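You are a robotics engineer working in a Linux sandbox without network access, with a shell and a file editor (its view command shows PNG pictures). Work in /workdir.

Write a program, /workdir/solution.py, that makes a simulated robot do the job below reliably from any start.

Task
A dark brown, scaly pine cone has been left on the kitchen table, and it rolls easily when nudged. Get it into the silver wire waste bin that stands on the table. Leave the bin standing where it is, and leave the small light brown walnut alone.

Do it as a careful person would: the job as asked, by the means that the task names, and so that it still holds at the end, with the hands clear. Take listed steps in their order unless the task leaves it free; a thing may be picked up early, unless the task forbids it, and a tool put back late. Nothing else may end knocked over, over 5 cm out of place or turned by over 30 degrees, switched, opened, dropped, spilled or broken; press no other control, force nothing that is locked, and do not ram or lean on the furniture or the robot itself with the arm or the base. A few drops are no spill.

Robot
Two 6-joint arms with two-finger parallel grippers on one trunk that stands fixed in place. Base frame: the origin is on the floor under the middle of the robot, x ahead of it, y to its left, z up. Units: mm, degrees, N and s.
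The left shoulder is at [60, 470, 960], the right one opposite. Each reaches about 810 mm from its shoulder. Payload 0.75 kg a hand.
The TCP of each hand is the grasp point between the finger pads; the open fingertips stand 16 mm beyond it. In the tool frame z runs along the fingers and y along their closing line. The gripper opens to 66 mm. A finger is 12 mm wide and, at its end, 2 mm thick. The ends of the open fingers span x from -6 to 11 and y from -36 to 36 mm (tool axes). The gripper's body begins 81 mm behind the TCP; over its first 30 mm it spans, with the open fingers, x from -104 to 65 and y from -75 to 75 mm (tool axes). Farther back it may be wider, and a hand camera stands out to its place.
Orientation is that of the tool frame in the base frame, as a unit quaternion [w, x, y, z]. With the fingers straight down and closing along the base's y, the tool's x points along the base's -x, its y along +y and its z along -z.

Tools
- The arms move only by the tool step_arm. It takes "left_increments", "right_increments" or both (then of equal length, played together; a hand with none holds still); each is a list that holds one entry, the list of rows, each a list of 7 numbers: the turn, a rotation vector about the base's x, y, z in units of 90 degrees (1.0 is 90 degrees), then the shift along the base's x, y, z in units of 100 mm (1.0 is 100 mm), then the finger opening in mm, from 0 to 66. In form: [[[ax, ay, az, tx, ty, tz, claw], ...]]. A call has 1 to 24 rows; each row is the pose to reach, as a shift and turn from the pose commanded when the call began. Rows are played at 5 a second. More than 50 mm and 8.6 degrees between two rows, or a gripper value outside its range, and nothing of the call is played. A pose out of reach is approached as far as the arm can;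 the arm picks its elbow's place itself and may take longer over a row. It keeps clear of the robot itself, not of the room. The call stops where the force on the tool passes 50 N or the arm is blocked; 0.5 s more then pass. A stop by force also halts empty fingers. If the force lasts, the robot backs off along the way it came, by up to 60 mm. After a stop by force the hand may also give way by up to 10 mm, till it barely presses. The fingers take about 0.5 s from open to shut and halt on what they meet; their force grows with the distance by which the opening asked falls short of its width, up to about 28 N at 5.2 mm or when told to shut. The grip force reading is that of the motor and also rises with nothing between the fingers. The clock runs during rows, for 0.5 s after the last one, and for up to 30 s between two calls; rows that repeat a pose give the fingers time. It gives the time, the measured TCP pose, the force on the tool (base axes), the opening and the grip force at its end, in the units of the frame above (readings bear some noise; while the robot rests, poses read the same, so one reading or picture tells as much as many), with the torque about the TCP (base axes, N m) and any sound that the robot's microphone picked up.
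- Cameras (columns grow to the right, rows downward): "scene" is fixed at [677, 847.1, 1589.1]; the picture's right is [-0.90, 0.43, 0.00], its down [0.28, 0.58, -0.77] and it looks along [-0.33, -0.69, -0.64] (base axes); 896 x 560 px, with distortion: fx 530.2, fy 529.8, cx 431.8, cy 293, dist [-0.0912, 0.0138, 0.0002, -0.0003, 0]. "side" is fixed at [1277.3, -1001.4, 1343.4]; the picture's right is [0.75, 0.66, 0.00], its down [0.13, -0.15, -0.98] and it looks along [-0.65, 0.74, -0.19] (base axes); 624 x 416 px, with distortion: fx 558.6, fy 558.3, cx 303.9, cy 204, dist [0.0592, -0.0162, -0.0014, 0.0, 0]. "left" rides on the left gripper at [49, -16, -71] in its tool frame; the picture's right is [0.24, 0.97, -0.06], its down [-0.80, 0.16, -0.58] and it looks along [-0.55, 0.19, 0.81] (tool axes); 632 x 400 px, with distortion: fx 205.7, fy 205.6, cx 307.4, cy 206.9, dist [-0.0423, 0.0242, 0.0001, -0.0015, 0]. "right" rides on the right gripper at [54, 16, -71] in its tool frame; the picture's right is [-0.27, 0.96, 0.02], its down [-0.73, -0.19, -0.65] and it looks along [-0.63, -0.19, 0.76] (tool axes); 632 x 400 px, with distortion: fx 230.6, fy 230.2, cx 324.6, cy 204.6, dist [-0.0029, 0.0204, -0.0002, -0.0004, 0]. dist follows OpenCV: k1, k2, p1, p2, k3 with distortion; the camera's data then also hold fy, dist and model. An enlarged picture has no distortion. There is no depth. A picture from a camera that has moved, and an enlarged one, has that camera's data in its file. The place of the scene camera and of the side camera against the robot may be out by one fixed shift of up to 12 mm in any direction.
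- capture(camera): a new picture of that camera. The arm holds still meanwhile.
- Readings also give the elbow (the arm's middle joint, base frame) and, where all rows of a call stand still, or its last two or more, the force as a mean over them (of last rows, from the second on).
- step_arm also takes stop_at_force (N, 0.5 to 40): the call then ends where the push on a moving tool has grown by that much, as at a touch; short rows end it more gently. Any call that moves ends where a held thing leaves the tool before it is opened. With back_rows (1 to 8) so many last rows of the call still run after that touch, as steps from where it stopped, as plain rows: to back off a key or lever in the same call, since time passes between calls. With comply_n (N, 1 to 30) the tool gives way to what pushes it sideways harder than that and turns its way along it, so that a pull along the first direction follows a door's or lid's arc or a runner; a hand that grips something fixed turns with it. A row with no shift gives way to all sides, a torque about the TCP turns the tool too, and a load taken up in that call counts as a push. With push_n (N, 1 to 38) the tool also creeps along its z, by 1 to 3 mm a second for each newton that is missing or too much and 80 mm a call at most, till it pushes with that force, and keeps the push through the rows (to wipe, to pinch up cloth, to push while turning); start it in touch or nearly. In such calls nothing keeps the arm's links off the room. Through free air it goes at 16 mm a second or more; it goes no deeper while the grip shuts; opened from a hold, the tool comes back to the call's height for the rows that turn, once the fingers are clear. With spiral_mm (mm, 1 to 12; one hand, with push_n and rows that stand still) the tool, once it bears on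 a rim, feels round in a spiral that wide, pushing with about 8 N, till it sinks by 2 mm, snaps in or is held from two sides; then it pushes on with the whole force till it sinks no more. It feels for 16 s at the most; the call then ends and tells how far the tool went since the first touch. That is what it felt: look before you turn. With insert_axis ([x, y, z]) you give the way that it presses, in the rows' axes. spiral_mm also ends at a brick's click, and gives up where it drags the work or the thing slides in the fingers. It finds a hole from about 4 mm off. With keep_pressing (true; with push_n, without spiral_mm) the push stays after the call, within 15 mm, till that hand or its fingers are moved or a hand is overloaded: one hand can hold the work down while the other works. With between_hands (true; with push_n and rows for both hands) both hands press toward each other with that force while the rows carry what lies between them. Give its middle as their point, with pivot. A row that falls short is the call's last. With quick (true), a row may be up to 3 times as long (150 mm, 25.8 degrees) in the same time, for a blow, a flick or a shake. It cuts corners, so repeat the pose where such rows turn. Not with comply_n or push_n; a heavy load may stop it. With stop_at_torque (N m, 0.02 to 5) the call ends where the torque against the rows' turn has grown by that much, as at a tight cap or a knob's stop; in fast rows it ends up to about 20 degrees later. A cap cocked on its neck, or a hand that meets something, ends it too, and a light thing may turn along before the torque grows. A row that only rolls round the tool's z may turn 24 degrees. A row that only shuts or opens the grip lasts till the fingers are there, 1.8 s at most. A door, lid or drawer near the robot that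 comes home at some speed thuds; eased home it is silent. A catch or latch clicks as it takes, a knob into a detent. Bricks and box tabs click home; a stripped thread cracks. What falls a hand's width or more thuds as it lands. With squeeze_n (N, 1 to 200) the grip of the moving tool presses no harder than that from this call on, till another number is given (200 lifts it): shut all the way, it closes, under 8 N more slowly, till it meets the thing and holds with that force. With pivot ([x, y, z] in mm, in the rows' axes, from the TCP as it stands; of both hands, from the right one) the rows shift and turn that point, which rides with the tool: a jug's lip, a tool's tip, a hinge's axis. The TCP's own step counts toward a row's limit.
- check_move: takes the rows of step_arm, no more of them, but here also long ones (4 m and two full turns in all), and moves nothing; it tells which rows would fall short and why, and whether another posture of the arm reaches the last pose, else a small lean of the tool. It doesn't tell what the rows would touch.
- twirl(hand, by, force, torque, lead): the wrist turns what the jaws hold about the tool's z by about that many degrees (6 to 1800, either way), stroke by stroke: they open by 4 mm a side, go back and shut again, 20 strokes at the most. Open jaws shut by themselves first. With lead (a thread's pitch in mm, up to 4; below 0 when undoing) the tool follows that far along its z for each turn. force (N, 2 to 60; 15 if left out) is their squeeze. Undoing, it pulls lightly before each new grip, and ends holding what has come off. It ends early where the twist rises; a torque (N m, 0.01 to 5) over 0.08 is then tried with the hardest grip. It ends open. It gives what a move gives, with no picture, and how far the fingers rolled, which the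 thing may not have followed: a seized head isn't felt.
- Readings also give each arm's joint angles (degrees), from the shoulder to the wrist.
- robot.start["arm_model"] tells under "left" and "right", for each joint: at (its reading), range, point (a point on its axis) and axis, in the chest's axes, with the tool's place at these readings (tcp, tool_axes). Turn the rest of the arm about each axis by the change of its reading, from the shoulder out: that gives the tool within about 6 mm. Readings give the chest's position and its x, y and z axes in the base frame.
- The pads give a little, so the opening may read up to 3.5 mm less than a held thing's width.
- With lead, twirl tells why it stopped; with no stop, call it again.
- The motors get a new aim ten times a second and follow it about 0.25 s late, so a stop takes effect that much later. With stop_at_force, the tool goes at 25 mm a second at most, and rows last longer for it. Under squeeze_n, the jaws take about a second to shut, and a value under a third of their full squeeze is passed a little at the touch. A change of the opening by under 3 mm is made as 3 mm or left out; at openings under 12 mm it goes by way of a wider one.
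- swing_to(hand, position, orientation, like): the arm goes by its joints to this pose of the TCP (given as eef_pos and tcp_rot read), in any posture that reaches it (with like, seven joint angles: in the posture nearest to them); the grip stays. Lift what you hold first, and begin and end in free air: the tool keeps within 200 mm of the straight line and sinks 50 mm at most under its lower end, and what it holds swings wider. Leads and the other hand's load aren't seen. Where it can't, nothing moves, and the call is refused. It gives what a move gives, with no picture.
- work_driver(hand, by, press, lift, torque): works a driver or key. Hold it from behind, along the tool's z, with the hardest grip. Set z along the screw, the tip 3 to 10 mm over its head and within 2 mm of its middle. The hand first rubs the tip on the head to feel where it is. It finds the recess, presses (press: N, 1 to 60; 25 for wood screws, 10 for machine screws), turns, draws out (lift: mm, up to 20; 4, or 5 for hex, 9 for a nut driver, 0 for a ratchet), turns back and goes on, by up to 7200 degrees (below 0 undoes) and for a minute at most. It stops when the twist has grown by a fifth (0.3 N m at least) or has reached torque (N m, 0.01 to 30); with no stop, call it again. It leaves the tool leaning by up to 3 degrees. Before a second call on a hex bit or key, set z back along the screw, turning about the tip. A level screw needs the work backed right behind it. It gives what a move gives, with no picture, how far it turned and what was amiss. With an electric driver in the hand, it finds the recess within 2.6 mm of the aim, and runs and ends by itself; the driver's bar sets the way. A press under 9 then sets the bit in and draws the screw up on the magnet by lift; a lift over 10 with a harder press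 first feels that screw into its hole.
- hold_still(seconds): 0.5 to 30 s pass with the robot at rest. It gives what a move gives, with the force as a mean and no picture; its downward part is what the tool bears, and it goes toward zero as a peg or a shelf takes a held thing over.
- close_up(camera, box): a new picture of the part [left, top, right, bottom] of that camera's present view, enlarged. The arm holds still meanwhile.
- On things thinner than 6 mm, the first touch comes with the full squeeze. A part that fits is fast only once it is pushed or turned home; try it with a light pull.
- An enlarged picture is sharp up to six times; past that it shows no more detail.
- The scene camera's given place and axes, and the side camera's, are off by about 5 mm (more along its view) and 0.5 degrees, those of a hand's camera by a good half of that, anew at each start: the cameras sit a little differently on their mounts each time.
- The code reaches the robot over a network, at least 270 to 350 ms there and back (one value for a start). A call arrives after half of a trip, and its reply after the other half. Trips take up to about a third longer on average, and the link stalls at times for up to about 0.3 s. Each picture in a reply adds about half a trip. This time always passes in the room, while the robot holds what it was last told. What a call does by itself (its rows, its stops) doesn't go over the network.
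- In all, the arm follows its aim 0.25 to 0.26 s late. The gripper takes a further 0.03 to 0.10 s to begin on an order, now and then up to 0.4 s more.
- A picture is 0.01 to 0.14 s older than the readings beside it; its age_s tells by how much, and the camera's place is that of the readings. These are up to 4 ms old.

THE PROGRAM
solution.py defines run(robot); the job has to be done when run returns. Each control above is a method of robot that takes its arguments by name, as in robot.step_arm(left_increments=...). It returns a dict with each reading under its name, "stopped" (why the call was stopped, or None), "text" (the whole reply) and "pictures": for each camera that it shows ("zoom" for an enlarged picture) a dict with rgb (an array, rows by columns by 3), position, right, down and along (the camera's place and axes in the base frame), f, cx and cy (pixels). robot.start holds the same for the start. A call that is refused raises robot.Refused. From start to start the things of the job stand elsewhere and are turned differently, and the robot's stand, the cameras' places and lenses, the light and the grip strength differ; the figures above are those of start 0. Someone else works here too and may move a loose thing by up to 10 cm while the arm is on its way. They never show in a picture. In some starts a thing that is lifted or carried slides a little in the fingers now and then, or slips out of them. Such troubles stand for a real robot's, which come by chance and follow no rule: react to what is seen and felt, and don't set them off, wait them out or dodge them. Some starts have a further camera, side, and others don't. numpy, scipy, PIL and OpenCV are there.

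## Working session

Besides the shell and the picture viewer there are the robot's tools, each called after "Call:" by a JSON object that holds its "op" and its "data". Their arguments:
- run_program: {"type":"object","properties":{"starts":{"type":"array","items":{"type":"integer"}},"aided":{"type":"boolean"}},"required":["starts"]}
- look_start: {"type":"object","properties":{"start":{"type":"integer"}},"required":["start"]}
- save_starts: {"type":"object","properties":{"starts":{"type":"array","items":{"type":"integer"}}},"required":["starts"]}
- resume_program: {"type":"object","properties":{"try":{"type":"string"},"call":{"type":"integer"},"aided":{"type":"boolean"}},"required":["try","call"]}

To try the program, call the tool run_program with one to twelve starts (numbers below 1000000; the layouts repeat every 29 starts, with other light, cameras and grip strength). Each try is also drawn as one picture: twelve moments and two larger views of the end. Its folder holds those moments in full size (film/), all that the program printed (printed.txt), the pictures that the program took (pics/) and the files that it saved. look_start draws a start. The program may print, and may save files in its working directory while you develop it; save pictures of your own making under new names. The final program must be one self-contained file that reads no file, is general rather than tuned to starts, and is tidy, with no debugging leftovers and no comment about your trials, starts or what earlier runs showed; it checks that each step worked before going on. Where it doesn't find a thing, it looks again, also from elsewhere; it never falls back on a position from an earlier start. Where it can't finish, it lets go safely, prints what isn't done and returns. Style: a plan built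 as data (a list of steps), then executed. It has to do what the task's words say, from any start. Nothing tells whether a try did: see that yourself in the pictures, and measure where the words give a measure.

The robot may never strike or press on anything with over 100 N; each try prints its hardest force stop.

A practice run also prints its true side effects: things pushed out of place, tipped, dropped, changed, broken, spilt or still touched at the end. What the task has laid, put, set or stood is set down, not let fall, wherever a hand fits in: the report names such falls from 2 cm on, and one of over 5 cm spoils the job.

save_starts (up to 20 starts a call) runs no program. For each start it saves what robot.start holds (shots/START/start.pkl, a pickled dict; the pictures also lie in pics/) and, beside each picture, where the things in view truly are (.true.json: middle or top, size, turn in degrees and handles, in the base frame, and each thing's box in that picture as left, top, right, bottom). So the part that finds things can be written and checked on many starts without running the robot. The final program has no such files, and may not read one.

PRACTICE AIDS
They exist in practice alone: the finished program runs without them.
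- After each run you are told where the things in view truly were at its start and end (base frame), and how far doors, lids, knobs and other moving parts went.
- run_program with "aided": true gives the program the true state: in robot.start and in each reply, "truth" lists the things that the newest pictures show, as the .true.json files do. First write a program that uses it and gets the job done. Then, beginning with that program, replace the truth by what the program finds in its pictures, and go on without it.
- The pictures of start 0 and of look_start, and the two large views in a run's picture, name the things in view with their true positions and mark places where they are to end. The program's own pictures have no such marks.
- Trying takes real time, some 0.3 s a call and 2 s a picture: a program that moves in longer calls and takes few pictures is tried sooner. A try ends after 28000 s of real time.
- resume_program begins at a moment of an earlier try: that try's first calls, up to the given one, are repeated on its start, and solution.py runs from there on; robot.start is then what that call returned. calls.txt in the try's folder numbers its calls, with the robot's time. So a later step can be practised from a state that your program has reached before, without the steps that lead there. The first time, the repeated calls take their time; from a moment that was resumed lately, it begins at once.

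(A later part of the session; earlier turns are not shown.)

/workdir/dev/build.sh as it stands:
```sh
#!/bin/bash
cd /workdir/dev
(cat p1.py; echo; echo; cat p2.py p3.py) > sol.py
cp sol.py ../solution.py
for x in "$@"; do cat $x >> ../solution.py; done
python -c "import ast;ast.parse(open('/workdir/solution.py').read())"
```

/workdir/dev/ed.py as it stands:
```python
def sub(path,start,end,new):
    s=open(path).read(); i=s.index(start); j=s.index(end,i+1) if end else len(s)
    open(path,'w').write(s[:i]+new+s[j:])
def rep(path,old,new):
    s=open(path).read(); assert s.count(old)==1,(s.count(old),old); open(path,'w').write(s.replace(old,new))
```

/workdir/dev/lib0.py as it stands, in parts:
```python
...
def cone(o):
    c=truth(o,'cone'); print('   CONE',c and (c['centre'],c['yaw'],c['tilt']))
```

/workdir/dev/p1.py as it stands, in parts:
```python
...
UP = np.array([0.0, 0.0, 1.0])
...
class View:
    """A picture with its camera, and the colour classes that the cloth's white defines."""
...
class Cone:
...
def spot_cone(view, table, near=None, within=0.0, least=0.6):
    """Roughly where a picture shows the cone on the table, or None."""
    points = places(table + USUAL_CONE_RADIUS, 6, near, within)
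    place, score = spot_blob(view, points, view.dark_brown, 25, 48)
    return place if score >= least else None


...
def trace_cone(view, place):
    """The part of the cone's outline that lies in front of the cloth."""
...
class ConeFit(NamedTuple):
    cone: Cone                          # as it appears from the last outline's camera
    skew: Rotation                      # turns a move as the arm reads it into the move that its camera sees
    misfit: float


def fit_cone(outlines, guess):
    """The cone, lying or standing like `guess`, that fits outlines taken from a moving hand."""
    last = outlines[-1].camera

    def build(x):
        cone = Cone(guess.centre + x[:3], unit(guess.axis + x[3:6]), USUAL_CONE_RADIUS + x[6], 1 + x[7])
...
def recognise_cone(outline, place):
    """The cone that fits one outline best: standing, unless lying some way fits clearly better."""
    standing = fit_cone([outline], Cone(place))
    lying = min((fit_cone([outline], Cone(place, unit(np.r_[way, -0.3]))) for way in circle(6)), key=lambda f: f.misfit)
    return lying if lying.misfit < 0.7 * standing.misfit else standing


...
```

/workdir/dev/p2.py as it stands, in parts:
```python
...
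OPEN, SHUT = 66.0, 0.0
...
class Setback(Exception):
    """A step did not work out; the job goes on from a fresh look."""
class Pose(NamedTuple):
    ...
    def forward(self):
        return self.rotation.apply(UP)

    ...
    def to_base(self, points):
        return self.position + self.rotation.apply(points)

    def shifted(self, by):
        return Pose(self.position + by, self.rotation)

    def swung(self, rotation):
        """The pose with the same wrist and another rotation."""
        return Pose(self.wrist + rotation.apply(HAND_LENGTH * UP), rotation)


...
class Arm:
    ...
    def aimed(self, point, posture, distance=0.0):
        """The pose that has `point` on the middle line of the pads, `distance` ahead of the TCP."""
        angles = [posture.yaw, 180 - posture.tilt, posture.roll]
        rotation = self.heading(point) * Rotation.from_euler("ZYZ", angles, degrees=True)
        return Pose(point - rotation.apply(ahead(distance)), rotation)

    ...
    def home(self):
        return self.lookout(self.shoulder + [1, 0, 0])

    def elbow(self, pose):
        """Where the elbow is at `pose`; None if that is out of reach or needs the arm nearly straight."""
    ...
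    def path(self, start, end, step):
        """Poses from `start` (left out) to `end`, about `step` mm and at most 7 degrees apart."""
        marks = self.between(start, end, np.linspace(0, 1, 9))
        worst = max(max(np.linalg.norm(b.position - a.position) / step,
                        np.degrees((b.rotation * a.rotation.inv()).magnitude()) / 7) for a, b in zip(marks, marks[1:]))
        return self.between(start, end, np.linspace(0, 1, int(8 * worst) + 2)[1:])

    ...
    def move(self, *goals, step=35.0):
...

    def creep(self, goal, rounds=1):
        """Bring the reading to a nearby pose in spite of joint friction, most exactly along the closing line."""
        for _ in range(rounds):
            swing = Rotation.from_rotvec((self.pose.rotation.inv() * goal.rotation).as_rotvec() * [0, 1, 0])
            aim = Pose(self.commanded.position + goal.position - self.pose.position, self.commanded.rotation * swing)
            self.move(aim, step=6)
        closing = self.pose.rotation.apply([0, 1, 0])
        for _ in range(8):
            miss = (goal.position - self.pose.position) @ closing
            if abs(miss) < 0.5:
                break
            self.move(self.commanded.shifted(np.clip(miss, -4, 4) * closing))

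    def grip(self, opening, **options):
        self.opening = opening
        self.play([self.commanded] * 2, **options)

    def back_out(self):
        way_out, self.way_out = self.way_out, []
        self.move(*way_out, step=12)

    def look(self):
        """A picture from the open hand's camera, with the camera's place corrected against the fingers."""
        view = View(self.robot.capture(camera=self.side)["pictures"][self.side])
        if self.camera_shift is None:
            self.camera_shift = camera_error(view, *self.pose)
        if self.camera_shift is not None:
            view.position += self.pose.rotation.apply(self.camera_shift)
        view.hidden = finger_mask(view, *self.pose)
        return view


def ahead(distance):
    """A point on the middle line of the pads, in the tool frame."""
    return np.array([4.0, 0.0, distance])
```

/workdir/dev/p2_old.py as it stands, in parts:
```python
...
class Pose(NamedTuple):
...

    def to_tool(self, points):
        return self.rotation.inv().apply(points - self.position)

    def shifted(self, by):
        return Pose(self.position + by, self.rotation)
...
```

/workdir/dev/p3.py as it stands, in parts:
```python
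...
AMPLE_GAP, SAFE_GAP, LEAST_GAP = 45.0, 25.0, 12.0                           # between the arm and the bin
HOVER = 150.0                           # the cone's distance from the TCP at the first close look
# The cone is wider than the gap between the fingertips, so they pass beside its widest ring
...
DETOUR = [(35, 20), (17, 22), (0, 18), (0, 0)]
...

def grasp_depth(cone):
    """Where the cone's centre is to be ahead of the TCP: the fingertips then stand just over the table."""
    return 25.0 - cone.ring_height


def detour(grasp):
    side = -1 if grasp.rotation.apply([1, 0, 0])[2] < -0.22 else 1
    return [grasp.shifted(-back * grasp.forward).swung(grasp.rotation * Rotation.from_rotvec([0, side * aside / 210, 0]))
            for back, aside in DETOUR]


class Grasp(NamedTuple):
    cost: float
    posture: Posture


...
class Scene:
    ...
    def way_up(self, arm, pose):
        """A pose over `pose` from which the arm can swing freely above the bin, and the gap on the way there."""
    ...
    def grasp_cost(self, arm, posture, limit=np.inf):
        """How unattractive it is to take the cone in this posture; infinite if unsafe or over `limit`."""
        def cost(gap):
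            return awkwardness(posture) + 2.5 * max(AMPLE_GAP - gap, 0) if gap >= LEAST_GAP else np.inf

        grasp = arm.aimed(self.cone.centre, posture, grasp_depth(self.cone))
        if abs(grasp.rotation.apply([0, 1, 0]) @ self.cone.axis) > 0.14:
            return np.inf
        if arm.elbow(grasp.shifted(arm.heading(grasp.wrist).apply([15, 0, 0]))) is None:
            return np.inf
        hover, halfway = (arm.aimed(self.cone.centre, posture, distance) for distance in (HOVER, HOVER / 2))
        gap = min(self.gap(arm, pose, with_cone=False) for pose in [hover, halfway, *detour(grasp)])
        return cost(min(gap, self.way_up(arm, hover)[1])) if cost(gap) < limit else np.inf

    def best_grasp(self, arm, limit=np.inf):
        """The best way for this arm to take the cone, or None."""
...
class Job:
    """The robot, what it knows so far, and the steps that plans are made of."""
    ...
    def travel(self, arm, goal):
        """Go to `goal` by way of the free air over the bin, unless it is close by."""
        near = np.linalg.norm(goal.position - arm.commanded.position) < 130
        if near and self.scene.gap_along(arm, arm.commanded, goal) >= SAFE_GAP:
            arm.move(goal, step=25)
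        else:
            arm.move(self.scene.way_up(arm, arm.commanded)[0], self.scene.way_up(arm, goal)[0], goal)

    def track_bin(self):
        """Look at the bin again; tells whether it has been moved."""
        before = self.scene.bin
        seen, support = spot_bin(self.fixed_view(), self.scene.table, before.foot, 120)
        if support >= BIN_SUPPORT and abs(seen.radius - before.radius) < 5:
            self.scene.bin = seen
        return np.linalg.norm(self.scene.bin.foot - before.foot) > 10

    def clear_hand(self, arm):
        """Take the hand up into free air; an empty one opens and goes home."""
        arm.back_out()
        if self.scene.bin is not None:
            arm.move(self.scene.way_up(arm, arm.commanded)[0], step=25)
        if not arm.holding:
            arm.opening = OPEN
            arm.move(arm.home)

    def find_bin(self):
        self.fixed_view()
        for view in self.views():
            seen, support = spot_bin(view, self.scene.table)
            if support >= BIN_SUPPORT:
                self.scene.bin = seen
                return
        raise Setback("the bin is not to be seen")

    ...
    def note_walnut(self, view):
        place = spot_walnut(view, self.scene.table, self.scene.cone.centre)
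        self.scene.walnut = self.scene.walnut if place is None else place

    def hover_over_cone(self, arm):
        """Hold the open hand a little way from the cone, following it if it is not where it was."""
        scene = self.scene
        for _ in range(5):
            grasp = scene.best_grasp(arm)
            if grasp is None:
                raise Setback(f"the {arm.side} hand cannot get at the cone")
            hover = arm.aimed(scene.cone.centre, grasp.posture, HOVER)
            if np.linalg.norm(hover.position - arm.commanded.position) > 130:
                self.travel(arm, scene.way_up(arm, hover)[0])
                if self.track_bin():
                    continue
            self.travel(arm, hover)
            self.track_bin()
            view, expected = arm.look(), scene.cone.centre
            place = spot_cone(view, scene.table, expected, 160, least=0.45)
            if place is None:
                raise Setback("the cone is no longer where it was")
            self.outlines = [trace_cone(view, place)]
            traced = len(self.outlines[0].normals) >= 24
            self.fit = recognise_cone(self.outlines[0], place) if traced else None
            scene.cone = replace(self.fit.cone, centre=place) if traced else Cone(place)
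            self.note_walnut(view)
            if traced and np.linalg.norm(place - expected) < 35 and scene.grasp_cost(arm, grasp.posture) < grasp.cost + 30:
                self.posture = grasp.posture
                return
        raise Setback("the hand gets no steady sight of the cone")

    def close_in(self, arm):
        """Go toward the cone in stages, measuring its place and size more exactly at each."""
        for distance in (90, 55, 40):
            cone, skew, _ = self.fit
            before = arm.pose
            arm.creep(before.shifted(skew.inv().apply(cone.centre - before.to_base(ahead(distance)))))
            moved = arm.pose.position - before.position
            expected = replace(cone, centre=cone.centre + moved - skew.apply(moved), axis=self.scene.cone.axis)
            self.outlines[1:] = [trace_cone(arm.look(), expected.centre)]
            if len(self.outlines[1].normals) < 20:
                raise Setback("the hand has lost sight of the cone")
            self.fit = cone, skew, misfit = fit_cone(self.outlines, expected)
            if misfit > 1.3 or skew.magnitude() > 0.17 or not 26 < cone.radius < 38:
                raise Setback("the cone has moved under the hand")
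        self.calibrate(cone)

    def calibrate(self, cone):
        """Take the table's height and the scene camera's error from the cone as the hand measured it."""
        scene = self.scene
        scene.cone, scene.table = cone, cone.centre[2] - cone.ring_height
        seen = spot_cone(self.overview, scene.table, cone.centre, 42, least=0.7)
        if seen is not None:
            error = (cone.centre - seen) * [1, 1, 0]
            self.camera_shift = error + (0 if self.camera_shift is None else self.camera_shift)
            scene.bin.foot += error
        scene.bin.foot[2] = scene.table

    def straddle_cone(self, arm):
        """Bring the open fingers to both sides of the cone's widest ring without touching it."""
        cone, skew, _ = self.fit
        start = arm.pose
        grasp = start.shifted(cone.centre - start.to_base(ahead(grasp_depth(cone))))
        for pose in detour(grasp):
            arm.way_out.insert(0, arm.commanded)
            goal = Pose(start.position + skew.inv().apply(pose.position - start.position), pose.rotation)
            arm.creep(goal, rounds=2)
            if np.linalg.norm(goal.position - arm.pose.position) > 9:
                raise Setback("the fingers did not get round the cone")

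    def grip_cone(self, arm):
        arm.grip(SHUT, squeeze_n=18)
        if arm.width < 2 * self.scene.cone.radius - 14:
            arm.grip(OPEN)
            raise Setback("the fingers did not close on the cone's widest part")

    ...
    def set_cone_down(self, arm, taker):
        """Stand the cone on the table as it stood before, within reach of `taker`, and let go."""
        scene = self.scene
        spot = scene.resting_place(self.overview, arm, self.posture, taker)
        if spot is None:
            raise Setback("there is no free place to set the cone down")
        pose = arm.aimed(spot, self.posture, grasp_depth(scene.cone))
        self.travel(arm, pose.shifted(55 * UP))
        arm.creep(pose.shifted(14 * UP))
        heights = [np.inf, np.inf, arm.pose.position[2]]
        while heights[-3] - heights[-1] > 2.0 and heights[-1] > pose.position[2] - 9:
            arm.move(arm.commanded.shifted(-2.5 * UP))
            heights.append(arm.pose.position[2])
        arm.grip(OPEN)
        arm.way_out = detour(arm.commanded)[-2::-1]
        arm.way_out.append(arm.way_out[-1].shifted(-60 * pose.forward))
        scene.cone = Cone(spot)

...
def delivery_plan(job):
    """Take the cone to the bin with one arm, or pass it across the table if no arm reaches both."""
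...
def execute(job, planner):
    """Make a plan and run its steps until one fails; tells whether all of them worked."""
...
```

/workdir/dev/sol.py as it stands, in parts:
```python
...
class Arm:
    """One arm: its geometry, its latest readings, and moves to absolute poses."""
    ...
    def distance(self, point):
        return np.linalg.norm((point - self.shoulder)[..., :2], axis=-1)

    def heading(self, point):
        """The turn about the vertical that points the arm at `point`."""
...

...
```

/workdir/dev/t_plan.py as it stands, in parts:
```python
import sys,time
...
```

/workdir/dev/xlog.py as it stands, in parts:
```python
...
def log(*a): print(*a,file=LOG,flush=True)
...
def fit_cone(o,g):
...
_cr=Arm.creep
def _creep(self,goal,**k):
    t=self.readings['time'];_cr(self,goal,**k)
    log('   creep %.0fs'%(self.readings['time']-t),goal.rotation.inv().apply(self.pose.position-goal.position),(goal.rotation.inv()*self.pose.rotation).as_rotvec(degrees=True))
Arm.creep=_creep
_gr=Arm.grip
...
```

View /workdir/runs/008_start13/film.png

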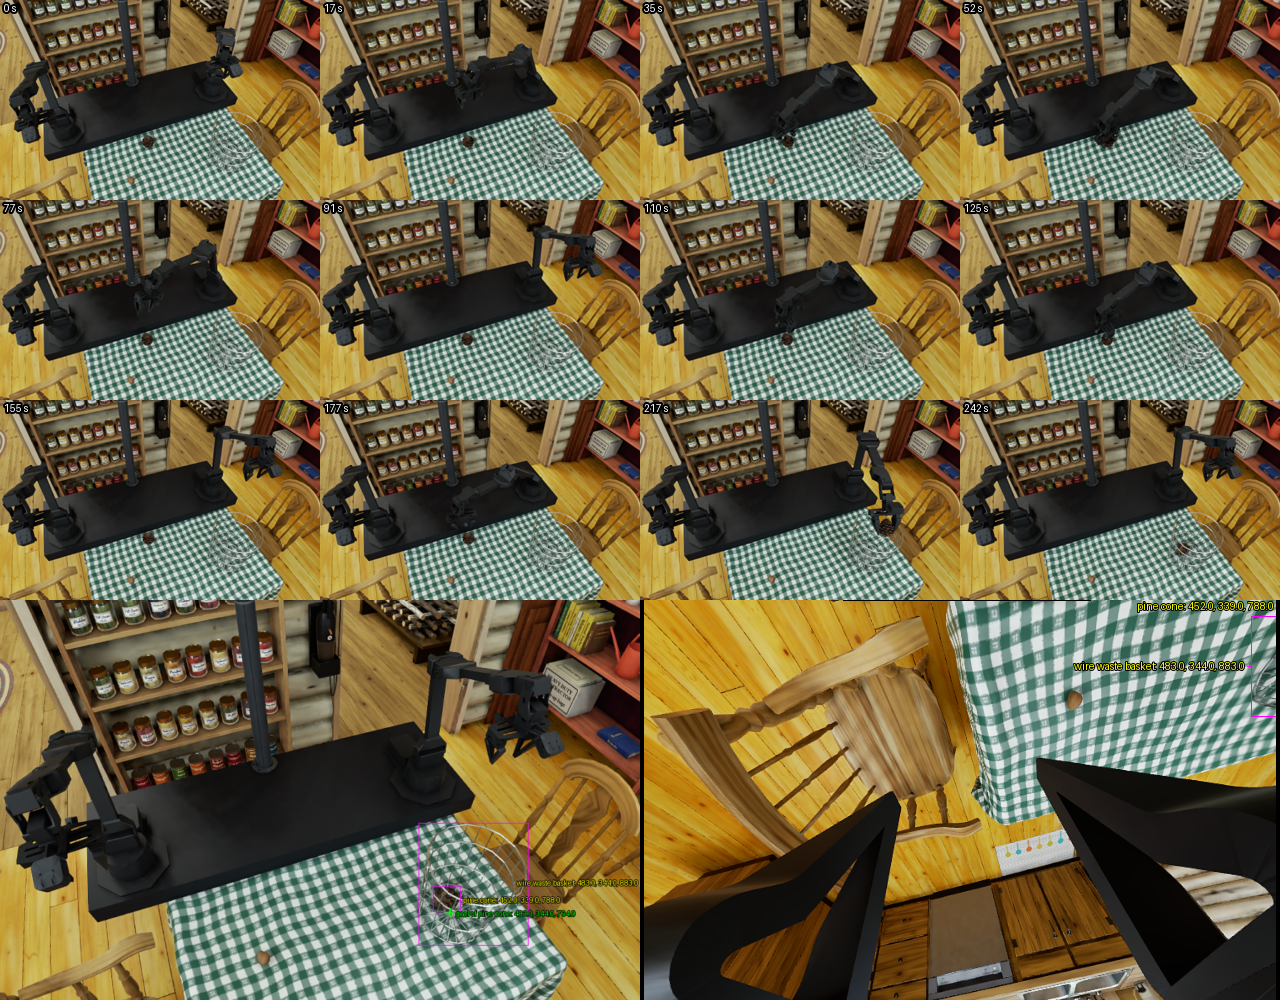

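```bash
cd /workdir/runs && sed -n 1,30p 008_start4/calls.txt | cut -c1-200; grep -h creep 008_start[0238]/log.txt
```

```text
1 1.1 s step_arm
2 2.4 s step_arm
3 2.8 s capture
4 8.8 s step_arm
5 9.8 s step_arm
6 13.5 s step_arm
7 13.8 s capture
8 19.2 s step_arm
9 19.5 s capture
10 22.2 s capture
11 26.2 s step_arm
12 27.3 s step_arm
13 28.4 s step_arm
14 28.7 s capture
15 32.0 s step_arm
16 33.2 s step_arm
17 33.6 s capture
18 35.2 s step_arm
19 36.3 s step_arm
20 37.4 s step_arm
21 37.7 s capture
22 39.6 s step_arm
23 40.7 s step_arm
24 41.7 s step_arm
25 43.2 s step_arm
26 44.2 s step_arm
27 45.3 s step_arm
28 46.4 s step_arm
29 47.4 s step_arm
30 48.9 s step_arm
   creep 8s [2.8 0.4 0.6] [ 0.1  0.8 -0.1]
   creep 4s [-0.2 -0.3  0.2] [-0.1 -0.1  0. ]
   creep 8s [-0.9  0.5 -0.6] [-0.  -0.3  0. ]
   creep 5s [-1.5 -0.1  0.2] [ 0.2 -0.4 -0.2]
   creep 2s [0.1 0.1 0.6] [ 0.1 -0.2 -0.2]
   creep 8s [-0.4  0.3  1.4] [ 0.3 -0.1 -0.1]
   creep 3s [ 2.6 -0.2  3.7] [ 0.1  0.5 -0.3]
   creep 8s [-0.3 -0.1  1. ] [-0.1  0.5 -0.1]
   creep 3s [ 4.  -0.1 19.3] [ 0.1  1.8 -0. ]
   creep 5s [-2.  -0.2 -9.6] [-0.1 -0.9  0. ]
   creep 4s [-0.  -0.4 -5.2] [ 0.  -0.3 -0.1]
   creep 6s [ 2.8 -0.1  5.5] [-0.1  1.  -0.2]
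   creep 3s [-0.9  0.2  1.5] [-0.2 -0.2 -0. ]
   creep 4s [ 0.6 -0.1  3.5] [-0.1  0.1  0. ]
   creep 9s [-0.3  0.1  2.6] [ 0.1  0.1 -0.5]
   creep 12s [ 0.5 -0.9  1.3] [0.  0.3 0. ]
   creep 7s [ 0.1  0.2 -0.9] [-0.1 -0.1 -0. ]
   creep 6s [1.8 0.2 1.3] [-0.   0.4  0.1]
   creep 3s [ 0.4 -0.3  0. ] [ 0.  -0.   0.1]
   creep 2s [ 0.  -0.   2.4] [-0.1  0.1  0.2]
   creep 7s [0.7 0.3 2.9] [-0.1  0.2  0.4]
   creep 10s [ 6.3 -0.3  4.5] [-0.2  0.6 -0.2]
   creep 3s [0.5 0.  0.6] [ 0.  -0.   0.1]
   creep 2s [-0.2  0.  -0.9] [0. 0. 0.]
   creep 3s [-1.6 -0.1  0.6] [0.  0.  0.2]
   creep 8s [-1.6 -0.   0.9] [-0.1 -0.5 -0.2]
   creep 4s [-0.2  0.4  1. ] [0.3 0.2 0.2]
   creep 10s [ 3.  -0.   3.4] [-0.3  0.3 -0.6]
```

```bash
cd /workdir/dev && cat > xplay.py <<'EOF'
_pl=Arm.play
def _st(self,r,tag):
    H=self.heading(self.commanded.position).inv();p=np.array(r[self.side+'_eef_pos'])
    log('      %s t=%.1f'%(tag,r['time']),'cmd r%.1f z%.1f'%(self.distance(self.commanded.position),self.commanded.position[2]),'miss',H.apply(p-self.commanded.position),'q',np.array(r[self.side+'_joint angles']),'F',np.array(r[self.side+'_force']))
def _play(self,poses,**k):
    r=_pl(self,poses,**k);_st(self,self.readings,'play%d'%len(poses))
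    t=self.readings['text'].split('time:')[0].strip()
    if t not in _seen: _seen.add(t);log('      TEXT',t[:400])
    return r
_seen=set()
Arm.play=_play
_lk=Arm.look
def _look(self):
    _st(self,self.robot.hold_still(seconds=0.5),'hold');return _lk(self)
Arm.look=_look
def run(robot):
    job=Job(robot);execute(job,survey_plan);execute(job,lambda j:delivery_plan(j)[:4])
EOF
./build.sh xlog.py xplay.py
```

```text
(no output)
```

Call:
{"op": "run_program", "data": {"starts": [2,13], "aided": true}}

```text
start 2: the program ran to its end; ended at 71 s after 51 calls; force stops 0; side effects: none; picture: runs/009_start2/film.png
truly, at the start (base frame, mm): pine cone middle [598.0, 260.0, 781.0], turned -116.0 degrees; wire waste basket middle [533.0, 1.0, 877.0], turned -144.0 degrees
truly, at the end (base frame, mm): pine cone middle [598.0, 260.0, 781.0], turned -116.0 degrees; wire waste basket middle [533.0, 1.0, 877.0], turned -144.0 degrees; gingham tablecloth middle [597.0, 157.0, 632.0], its own corners [[566.0, 778.0, 423.0], [30.0, 265.0, 311.0], [771.0, -414.0, 314.0], [1211.0, 101.0, 435.0]], 42% lying open; walnut middle [344.0, 338.0, 759.0], turned -134.0 degrees

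start 13: the program ran to its end; ended at 82 s after 57 calls; force stops 0; side effects: tablecloth is still touched; picture: runs/009_start13/film.png
truly, at the start (base frame, mm): pine cone middle [254.0, -41.0, 794.0], turned -117.0 degrees; wire waste basket middle [482.0, 344.0, 883.0], turned 92.0 degrees
truly, at the end (base frame, mm): pine cone middle [248.0, -44.0, 794.0], turned -108.0 degrees; wire waste basket middle [482.0, 344.0, 883.0], turned 92.0 degrees; walnut middle [429.0, -194.0, 772.0], turned 2.0 degrees; gingham tablecloth middle [474.0, 69.0, 647.0], its own corners [[60.0, -405.0, 438.0], [803.0, -399.0, 322.0], [749.0, 604.0, 325.0], [72.0, 537.0, 449.0]], 43% lying open
```

```bash
cd /workdir/runs && cat 009_start2/log.txt | cut -c1-220 | sed -n 8,62p
```

```text
      play1 t=11.0 cmd r274.0 z1190.0 miss [-1.5  0.1 -0.8] q [  0.  -11.5   0.   77.3   0.  114.1  -0.1] F [-11.1  -0.4 -15.2]
      play1 t=12.0 cmd r274.0 z1190.0 miss [-1.5  0.1 -0.8] q [  0.  -11.5   0.   77.3   0.  114.1  -0.1] F [-10.8   0.7 -14.9]
clear_hand 0.0s right t=12 [ 332.5 -469.9 1189.2] miss [-1.5  0.1 -0.8] w 65.9 
      play13 t=15.4 cmd r568.9 z1109.5 miss [-6.3  3.  -4.5] q [20.2 19.   0.  62.2  1.2 64.7 -0.9] F [-20.    8.4 -10. ]
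 [bin 0.250] track_bin 2.5s [532.5   8.8 750. ] R124.1 False None
      play8 t=20.6 cmd r568.9 z931.8 miss [-6.9  0.2 -3.1] q [20.6 42.2  0.  50.5  0.8 82.6 -0.5] F [-27.3  10.4  -6. ]
 [bin 0.268] track_bin 2.5s [532.7   9.1 750. ] R124.1 False None
      hold t=24.6 cmd r568.9 z931.8 miss [-6.6  0.2 -3.4] q [20.6 42.5  0.  50.1  0.8 82.9 -0.5] F [-28.2  10.9  -6.1]
 [blob25 0.95]  m0.79 m0.78 m0.77 m0.81 m1.04 m0.80 m0.77 [blob13 0.31] hover_over_cone 5.2s left t=21 [585.1 269.9 928.7] miss [-6.9  0.2 -3.1] w 65.9  cone [598. 268. 782.] [-0. -0.  1.] wal [351.7 347.3 766. ] Posture
      play15 t=29.1 cmd r588.3 z846.9 miss [-7.3 -0.2 -2.3] q [19.9 51.3  0.  49.6  0.8 74.7 -1.3] F [-15.6   5.3   1.9]
      play1 t=30.1 cmd r588.3 z846.9 miss [-5.8 -0.3 -3. ] q [19.8 51.6  0.  49.2  0.8 74.7 -1.3] F [-28.9  10.2  -0.7]
   creep 10s [-1.1 -0.1 -0. ] [-0.1  0.2  0. ]
      hold t=31.4 cmd r588.3 z846.9 miss [-5.8 -0.3 -3. ] q [19.8 51.6  0.  49.2  0.8 74.7 -1.3] F [-29.4  10.3  -1.5]
   fit n48 m0.69 R28.3 sl1.06 [596.4 264.6 778.4] [-0.  -0.1  1. ] [ 2.9 -1.9  0.7]
      play3 t=33.2 cmd r579.7 z837.1 miss [ -8.    2.6 -17.3] q [20.4 51.6  0.  53.9  0.8 71.4 -0.9] F [25.5 -8.6 -2. ]
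      play1 t=34.2 cmd r579.7 z837.2 miss [ -8.7   2.7 -18.8] q [20.6 51.6  0.  54.3  0.8 71.2 -0.6] F [26.4 -9.2 -2.2]
   creep 4s [ 4.1  0.2 15.5] [0.1 1.4 0.1]
      hold t=35.5 cmd r579.7 z837.2 miss [ -8.7   2.7 -18.9] q [20.6 51.6  0.  54.3  0.8 71.2 -0.6] F [26.8 -9.4 -2.1]
   fit n48 m0.70 R28.4 sl1.12 [596.5 261.8 776.6] [-0.  -0.1  1. ] [ 3.8 -1.8  0.4]
      play2 t=37.4 cmd r586.0 z835.7 miss [-6.7  1.9 -4.4] q [21.  51.6  0.  51.7  0.8 72.3 -0.2] F [-26.2  11.7  -0.8]
      play1 t=38.4 cmd r586.0 z835.6 miss [-6.   1.  -3.8] q [21.  51.6  0.  51.6  0.8 72.3 -0.2] F [-28.6  11.   -1.2]
      play1 t=39.4 cmd r586.0 z835.6 miss [-6.2  0.1 -3.8] q [21.  51.6  0.  51.6  0.8 72.4 -0.2] F [-25.7   9.9  -0.1]
      play1 t=40.4 cmd r586.0 z835.6 miss [-6.3 -0.  -3.6] q [20.9 51.6  0.  51.5  0.8 72.4 -0.2] F [-27.5   9.1  -1.4]
   creep 6s [ -3.2  -0.1 -15. ] [-0.  -1.4 -0.1]
      hold t=41.7 cmd r586.0 z835.6 miss [-6.3 -0.  -3.6] q [20.9 51.6  0.  51.5  0.8 72.4 -0.2] F [-26.8  10.2  -0.3]
   fit n48 m0.68 R28.1 sl1.10 [596.5 262.9 778.8] [ 0.  -0.1  1. ] [ 3.6 -1.5  0.6]
 [blob25 0.92] calibrate 0.0s [526.7   9.1 748.4] R124.1 None [-6.  0.  0.] cone [596.5 262.9 778.8] [ 0.  -0.1  1. ] wal [351.7 347.3 766. ] Posture(tilt=5, yaw=0, roll=0)
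close_in 0.3s left t=40 [600.6 260.8 832. ] miss [-6.3 -0.  -3.6] w 65.9 
      play6 t=44.3 cmd r564.0 z811.7 miss [-2.1  1.3  2.4] q [20.8 52.1  0.  54.   0.8 73.8 -0.3] F [-1.3  1.4  3.4]
      play2 t=45.6 cmd r559.9 z805.7 miss [-4.   2.5  1.1] q [20.8 52.4  0.  54.9  0.8 74.1 -0.3] F [-10.5   5.    2.6]
      play1 t=46.6 cmd r559.9 z805.7 miss [-5.5  3.3 -1.1] q [20.9 52.7  0.  54.9  0.8 74.3 -0.3] F [-2.4  1.2  2.5]
      play1 t=47.6 cmd r559.9 z805.7 miss [-5.3  3.5 -1.3] q [20.9 52.7  0.  54.9  0.8 74.3 -0.2] F [-1.4  0.7  3.4]
   creep 7s [3.  0.2 3.7] [-0.1  0.9 -0. ]
      play3 t=49.0 cmd r562.4 z791.6 miss [-4.4  1.8  2.1] q [21.3 53.8  0.  54.9  0.8 72.4  0.1] F [ 5.  -1.3  4.7]
      play1 t=50.0 cmd r561.6 z788.2 miss [-5.2  0.2  1.3] q [21.3 54.2  0.  54.9  0.8 72.4  0.1] F [-4.8  1.9  4.3]
      play1 t=51.0 cmd r561.6 z788.1 miss [-5.1 -0.3  0.9] q [21.1 54.2  0.  54.9  0.8 72.4  0. ] F [-4.8  2.3  4.4]
      play1 t=52.0 cmd r561.6 z788.1 miss [-6.   0.5 -0.8] q [21.  54.4  0.  54.9  0.8 72.5 -0.1] F [-18.    5.2   3.4]
      play1 t=53.0 cmd r561.6 z788.1 miss [-6.   1.3 -0.8] q [21.  54.4  0.  54.9  0.8 72.5 -0.1] F [-10.3   3.7   3.6]
      play1 t=54.0 cmd r561.6 z788.1 miss [-6.   2.1 -0.8] q [21.  54.4  0.  54.9  0.8 72.5 -0.1] F [-4.4  2.8  4. ]
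      play1 t=55.0 cmd r561.6 z788.2 miss [-6.3  3.1 -2.1] q [21.  54.5  0.  54.9  0.8 72.5 -0.1] F [-21.5   8.3   2.6]
      play1 t=56.0 cmd r561.6 z788.2 miss [-6.1  3.1 -2. ] q [21.1 54.5  0.  54.9  0.8 72.5 -0.1] F [-7.8  4.4  1.8]
   creep 8s [1.6 0.  4.1] [-0.1  0.4 -0. ]
      play3 t=57.4 cmd r568.4 z775.3 miss [-8.2  3.2 -0.1] q [21.2 55.8  0.  54.6  0.8 70.4  0. ] F [-15.9   7.4   4.8]
      play1 t=58.4 cmd r570.5 z773.4 miss [-9.4  1.8 -0.8] q [21.4 56.2  0.  54.4  0.8 70.1  0.1] F [-23.1  10.    4.9]
      play1 t=59.4 cmd r570.4 z773.3 miss [-8.8  0.5 -0.8] q [21.4 56.2  0.  54.4  0.8 69.9  0.1] F [-16.5   6.9   4.8]
      play1 t=60.4 cmd r570.4 z773.3 miss [-8.3 -0.7 -1.8] q [21.4 56.4  0.  54.2  0.8 69.9  0.1] F [-26.9   9.7   4.1]
      play1 t=61.4 cmd r570.4 z773.3 miss [-8.3 -0.8 -2.1] q [21.3 56.4  0.  54.2  0.8 69.9  0.1] F [-21.3   7.6   3.6]
   creep 5s [ 0.2 -0.1  2.1] [-0.1  0.  -0. ]
      play3 t=62.8 cmd r587.7 z776.0 miss [-9.1  0.7 -3.8] q [21.1 56.6  0.  53.6  0.8 65.8 -0.1] F [-20.    6.9   3.7]
      play1 t=63.8 cmd r588.5 z777.7 miss [-7.6  2.3 -5.4] q [21.1 56.6  0.  53.6  0.8 65.1 -0.1] F [-3.4  1.8  3.2]
      play1 t=64.8 cmd r588.5 z777.7 miss [-7.3  3.  -5.5] q [21.2 56.6  0.  53.6  0.8 65.1 -0.1] F [-2.7  1.5  3. ]
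      play1 t=65.8 cmd r588.5 z777.7 miss [-7.5  2.3 -5.3] q [21.3 56.6  0.  53.6  0.8 65.1  0. ] F [-2.   1.6  1.3]
      play1 t=66.8 cmd r588.5 z777.7 miss [-7.5  1.6 -5.3] q [21.3 56.6  0.  53.6  0.8 65.1  0. ] F [-1.6  1.9  2.7]
      play1 t=67.8 cmd r588.5 z777.7 miss [-7.2  1.  -5.3] q [21.3 56.6  0.  53.6  0.8 65.   0. ] F [ 5.3 -1.9  2.9]
      play1 t=68.8 cmd r588.5 z777.7 miss [-7.2  0.4 -5.3] q [21.3 56.6  0.  53.6  0.8 65.   0. ] F [-7.4  2.2  2.8]
```

```bash
cd /workdir/runs && grep -h TEXT 009_start*/log.txt | cut -c1-330; tail -22 009_start13/log.txt | cut -c1-200
```

```text
      TEXT 
      TEXT 
      play1 t=63.6 cmd r555.6 z810.1 miss [-4.6 -0.8 -4.7] q [ 69.5  51.5   0.   57.2  -4.9  72.9 -89. ] F [ 3.7 -9.7  2.6]
      play1 t=64.7 cmd r554.0 z810.2 miss [-5.3 -1.  -7.6] q [ 69.5  51.5   0.   57.8  -4.9  72.7 -89. ] F [  5.  -13.5   0.9]
      play1 t=65.7 cmd r554.6 z810.2 miss [-5.9 -1.  -7.7] q [ 69.5  51.5   0.   57.8  -4.9  72.7 -89. ] F [-6.4 15.1  0.7]
      play1 t=66.8 cmd r555.2 z810.1 miss [-6.5 -1.  -7.6] q [ 69.5  51.5   0.   57.8  -4.9  72.7 -89. ] F [-5.2 15.2 -0.1]
   creep 14s [-0.8 -0.6  5.9] [-0.  -0.1  0.1]
      play3 t=68.2 cmd r555.4 z798.3 miss [-5.4 -0.1 -2.3] q [ 69.5  52.1   0.   57.8  -5.7  71.7 -88.7] F [-5.  13.2  3.5]
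      play1 t=69.3 cmd r554.2 z792.9 miss [-2.9  0.3 -0.1] q [ 69.5  52.3   0.   58.2  -5.7  70.7 -88.6] F [ 2.9 -6.6  3.8]
      play1 t=70.4 cmd r551.9 z792.9 miss [-4.5  0.  -5.4] q [ 69.5  52.3   0.   59.2  -5.7  70.2 -88.5] F [  4.1 -10.7   2.4]
      play1 t=71.5 cmd r553.3 z792.9 miss [-6.2  0.3 -5.7] q [ 69.5  52.3   0.   59.3  -5.7  70.2 -88.6] F [-4.7 13.3  1.8]
      play1 t=72.5 cmd r555.0 z792.9 miss [-8.1  0.3 -5.3] q [ 69.5  52.3   0.   59.3  -5.7  70.3 -88.6] F [-7.5 22.6  1.1]
      play1 t=73.6 cmd r556.9 z792.9 miss [-6.9  0.3 -3.7] q [ 69.5  52.7   0.   58.1  -5.7  70.9 -88.6] F [-8.4 23.2  2.8]
      play1 t=74.7 cmd r555.8 z792.9 miss [-5.5  0.2 -3.7] q [ 69.6  52.8   0.   58.   -5.7  71.  -88.6] F [-2.8  8.   3. ]
      play1 t=75.7 cmd r554.4 z792.9 miss [-5.2 -0.2 -5.7] q [ 69.6  52.8   0.   58.4  -5.7  70.7 -88.6] F [  3.8 -11.5   1.5]
   creep 9s [-0.3  0.4  3.4] [-0.1  0.   0.1]
      play3 t=77.3 cmd r553.3 z779.0 miss [-4.4  0.9 -0.3] q [ 69.6  53.    0.   59.5  -4.9  68.7 -88.5] F [-0.6  1.2  3.9]
      play1 t=78.4 cmd r552.5 z773.6 miss [-3.6  0.8  0.6] q [ 69.7  53.4   0.   59.8  -4.9  67.9 -88.5] F [ 2.6 -5.8  5. ]
      play1 t=79.5 cmd r551.7 z773.6 miss [-3.2  0.3 -0.8] q [ 69.7  53.5   0.   59.8  -4.6  67.9 -88.5] F [ 3.1 -6.4  4. ]
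   creep 4s [-0.6  0.5  0.5] [-0.8  0.1  0. ]
      play3 t=80.9 cmd r551.0 z773.6 miss [-3.2  8.4 -2.7] q [ 68.9  53.4   0.   60.2   0.   67.4 -90.1] F [ 10.6 -16.2   5.5]
      play2 t=82.2 cmd r551.1 z775.4 miss [-3.5 12.8 -4.5] q [ 69.1  53.4   0.   60.3   0.6  67.2 -90. ] F [ 12.7 -16.1   4.7]
   creep 3s [4.5 0.  1.8] [-1.  0. -1.]
straddle_cone 0.1s left t=82 [253.2 -42.6 770.9] miss [-3.2 12.9 -4.5] w 65.9 
```

```bash
cd /workdir/dev && cat > e1.py <<'EOF'
from ed import *
sub('p2.py','    def creep','    def grip','''    def creep(self, tool_point, goal, tolerance):
        """Bring a point of the tool to a nearby goal in spite of joint friction; gives the miss in tool axes.

        Where it can, it swings the hand about the wrist, which sticks far less than the shoulder.
        """
        sideways = self.heading(self.commanded.wrist).apply([0, 1, 0])
        for _ in range(12):
            miss = self.pose.to_tool(goal) - tool_point
            if (np.abs(miss) < tolerance).all():
                break
            shift = self.pose.rotation.apply(np.where(np.abs(miss) < 0.7 * np.array(tolerance), 0, miss))
            lever = np.cross(sideways, self.pose.to_base(tool_point) - self.pose.wrist)
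            angle = np.clip(shift @ lever / (lever @ lever), -0.11, 0.11)
            swung = self.commanded.swung(Rotation.from_rotvec(angle * sideways) * self.commanded.rotation)
            self.move(swung.shifted(shift - angle * lever), step=6)
            if np.linalg.norm(self.commanded.position - self.pose.position) > 25:
                break
        return self.pose.to_tool(goal) - tool_point

''')
rep('p2.py','''    def shifted(self, by):''','''    def to_tool(self, points):
        return self.rotation.inv().apply(points - self.position)

    def shifted(self, by):''')
rep('p2.py','''        view = View(self.robot.capture(camera=self.side)["pictures"][self.side])
''','''        self.readings = self.robot.capture(camera=self.side)
        view = View(self.readings["pictures"][self.side])
''')
sub('p3.py','def grasp_depth','class Grasp','''def detour(cone, rotation):
    """Where the cone's centre is in the tool frame, stage by stage, until the fingertips stand just over the table."""
    side = 1 if rotation.apply([1, 0, 0])[2] < -0.22 else -1
    return [ahead(FINGERTIP_LEAD + 12 - cone.ring_height + back) + [side * aside, 0, 0] for back, aside in DETOUR]


''')
rep('p3.py','''HOVER = 150.0 ''','''FINGERTIP_LEAD = 16.0                   # how far the fingertips stand beyond the TCP
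HOVER = 150.0 ''')
sub('p3.py','        grasp = arm.aimed(self.cone.centre, posture, grasp_depth','        return cost(min(gap','''        hover = arm.aimed(self.cone.centre, posture, HOVER)
        if abs(hover.rotation.apply([0, 1, 0]) @ self.cone.axis) > 0.14:
            return np.inf
        poses = [hover.placing(point, self.cone.centre)
                 for point in [ahead(HOVER), ahead(HOVER / 2), *detour(self.cone, hover.rotation)]]
        if arm.elbow(poses[-1].shifted(arm.heading(hover.wrist).apply([15, 0, 0]))) is None:
            return np.inf
        gap = min(self.gap(arm, pose, with_cone=False) for pose in poses)
''')
rep('p2.py','''    def swung(self, rotation):''','''    def placing(self, tool_point, point):
        """The pose with the same rotation that has `tool_point` at `point`."""
        return Pose(point - self.rotation.apply(tool_point), self.rotation)

    def swung(self, rotation):''')
sub('p3.py','    def clear_hand','    def find_bin','''    def clear_hand(self, arm):
        """Take the hand up into free air; an empty one opens and goes home."""
        arm.back_out()
        if self.scene.bin is not None:
            arm.move(self.scene.way_up(arm, arm.commanded)[0], step=25)
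        if not arm.holding:
            if arm.opening != OPEN:
                arm.grip(OPEN)
            arm.move(arm.home)

''')
rep('p2.py','np.linspace(0, 1, int(8 * worst) + 2)[1:])','np.linspace(0, 1, int(8 * worst) + 2)[1:]) if worst > 1e-4 else []')
sub('p3.py','    def hover_over_cone','    def calibrate','''    def hover_over_cone(self, arm):
        """Hold the open hand a little way from the cone, following it if it is not where it was."""
        scene, in_sight = self.scene, False
        for _ in range(6):
            grasp = scene.best_grasp(arm)
            if grasp is None:
                raise Setback(f"the {arm.side} hand cannot get at the cone")
            if in_sight and scene.grasp_cost(arm, self.posture) < grasp.cost + 25:
                return
            self.posture, in_sight = grasp.posture, False
            hover = arm.aimed(scene.cone.centre, self.posture, HOVER)
            if np.linalg.norm(hover.position - arm.commanded.position) > 130:
                self.travel(arm, scene.way_up(arm, hover)[0])
                if self.track_bin():
                    continue
            self.travel(arm, hover)
            self.track_bin()
            in_sight = self.examine_cone(arm)
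        raise Setback("the hand gets no steady sight of the cone")

    def examine_cone(self, arm):
        """See from the hand where the cone is and how it lies; tells whether it is well in front of the hand."""
        scene, view = self.scene, arm.look()
        place = spot_cone(view, scene.table, scene.cone.centre, 160, least=0.45)
        if place is None:
            raise Setback("the cone is no longer where it was")
        offset = np.linalg.norm(place - scene.cone.centre)
        scene.cone, self.outlines = Cone(place), [trace_cone(view, place)]
        self.note_walnut(view)
        if offset > 35 or len(self.outlines[0].normals) < 24:
            return False
        self.fit = recognise_cone(self.outlines[0], place)
        scene.cone = replace(self.fit.cone, centre=place)
        return True

    def close_in(self, arm):
        """Go toward the cone in stages, measuring its place and size more exactly at each."""
        for distance, tolerance in (90, (4, 2, 7)), (55, (3, 1, 5)), (42, (3, 0.6, 5)):
            before, (cone, skew, _) = arm.pose.position, self.fit
            arm.creep(ahead(distance), self.fit.goal(arm.pose, ahead(distance)), tolerance)
            moved = arm.pose.position - before
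            expected = replace(cone, centre=cone.centre + moved - skew.apply(moved), axis=self.scene.cone.axis)
            self.outlines[1:] = [trace_cone(arm.look(), expected.centre)]
            if len(self.outlines[1].normals) < 16:
                raise Setback("the hand has lost sight of the cone")
            self.fit = fit = fit_cone(self.outlines, expected)
            if fit.misfit > 1.3 or fit.skew.magnitude() > 0.17 or not 26 < fit.cone.radius < 38:
                raise Setback("the cone has moved under the hand")
        self.calibrate(self.fit.cone)

''')
rep('p1.py','''    misfit: float

''','''    misfit: float

    def goal(self, pose, tool_point):
        """Where a point of the tool, last seen from `pose`, has to be read so as to lie at the cone's centre."""
        start = pose.to_base(tool_point)
        return start + self.skew.inv().apply(self.cone.centre - start)

''')
sub('p3.py','        cone, skew, _ = self.fit\n        start = arm.pose','    def grip_cone','''        start = arm.pose
        for point in detour(self.fit.cone, arm.aimed(self.fit.cone.centre, self.posture).rotation):
            arm.way_out.insert(0, arm.commanded)
            if np.linalg.norm(arm.creep(point, self.fit.goal(start, point), (3, 0.5, 3.5))) > 8:
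                raise Setback("the fingers did not get round the cone")

''')
sub('p3.py','        pose = arm.aimed(spot, self.posture, grasp_depth','        heights =','''        pose = arm.aimed(spot, self.posture)
        *stages, held = detour(scene.cone, pose.rotation)
        pose = pose.placing(held, spot)
        self.travel(arm, pose.shifted(55 * UP))
        arm.creep(held, spot + 14 * UP, (5, 5, 5))
''')
sub('p3.py','        arm.way_out = detour(arm.commanded)','        scene.cone = Cone(spot)','''        centre = arm.pose.to_base(held)
        for point in stages[::-1]:
            arm.creep(point, centre, (3, 1, 4))
        arm.way_out = [arm.commanded.shifted(-70 * pose.forward)]
''')
sub('xlog.py','def _creep','Arm.creep=','''def _creep(self,*a):
    t=self.readings['time'];m=_cr(self,*a)
    log('   creep %.0fs'%(self.readings['time']-t),a[0],'miss',m,'tilt %.1f'%np.degrees(np.arccos(-self.pose.forward[2])));return m
''')
EOF
python e1.py && ./build.sh xlog.py && python t_plan.py 1 13 17 23 28
```

```text
1 | l 723/501 None h192 o53 t45 | r 680/831 (35, 35, 0, 0) None 0.2s right relay [330.     0.   789.72] 0.0s
13 | l 546/440 (49, 0, 0, -45) h182 o43 t45 | r 470/916 (49, 0, 0, 45) None 0.2s left
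17 | l 818/552 None h192 o54 t45 | r 614/823 (15, 15, 0, 0) None 0.2s right relay [330.     0.   777.72] 0.0s
23 | l 578/477 (60, 5, 0, 75) h182 o49 t45 | r 441/753 (55, 0, 0, -75) h313 o-32 t55 0.3s left
28 | l 706/468 None h182 o47 t45 | r 625/825 (20, 20, 0, 0) None 0.2s right relay [330.     0.   785.72] 0.0s
```

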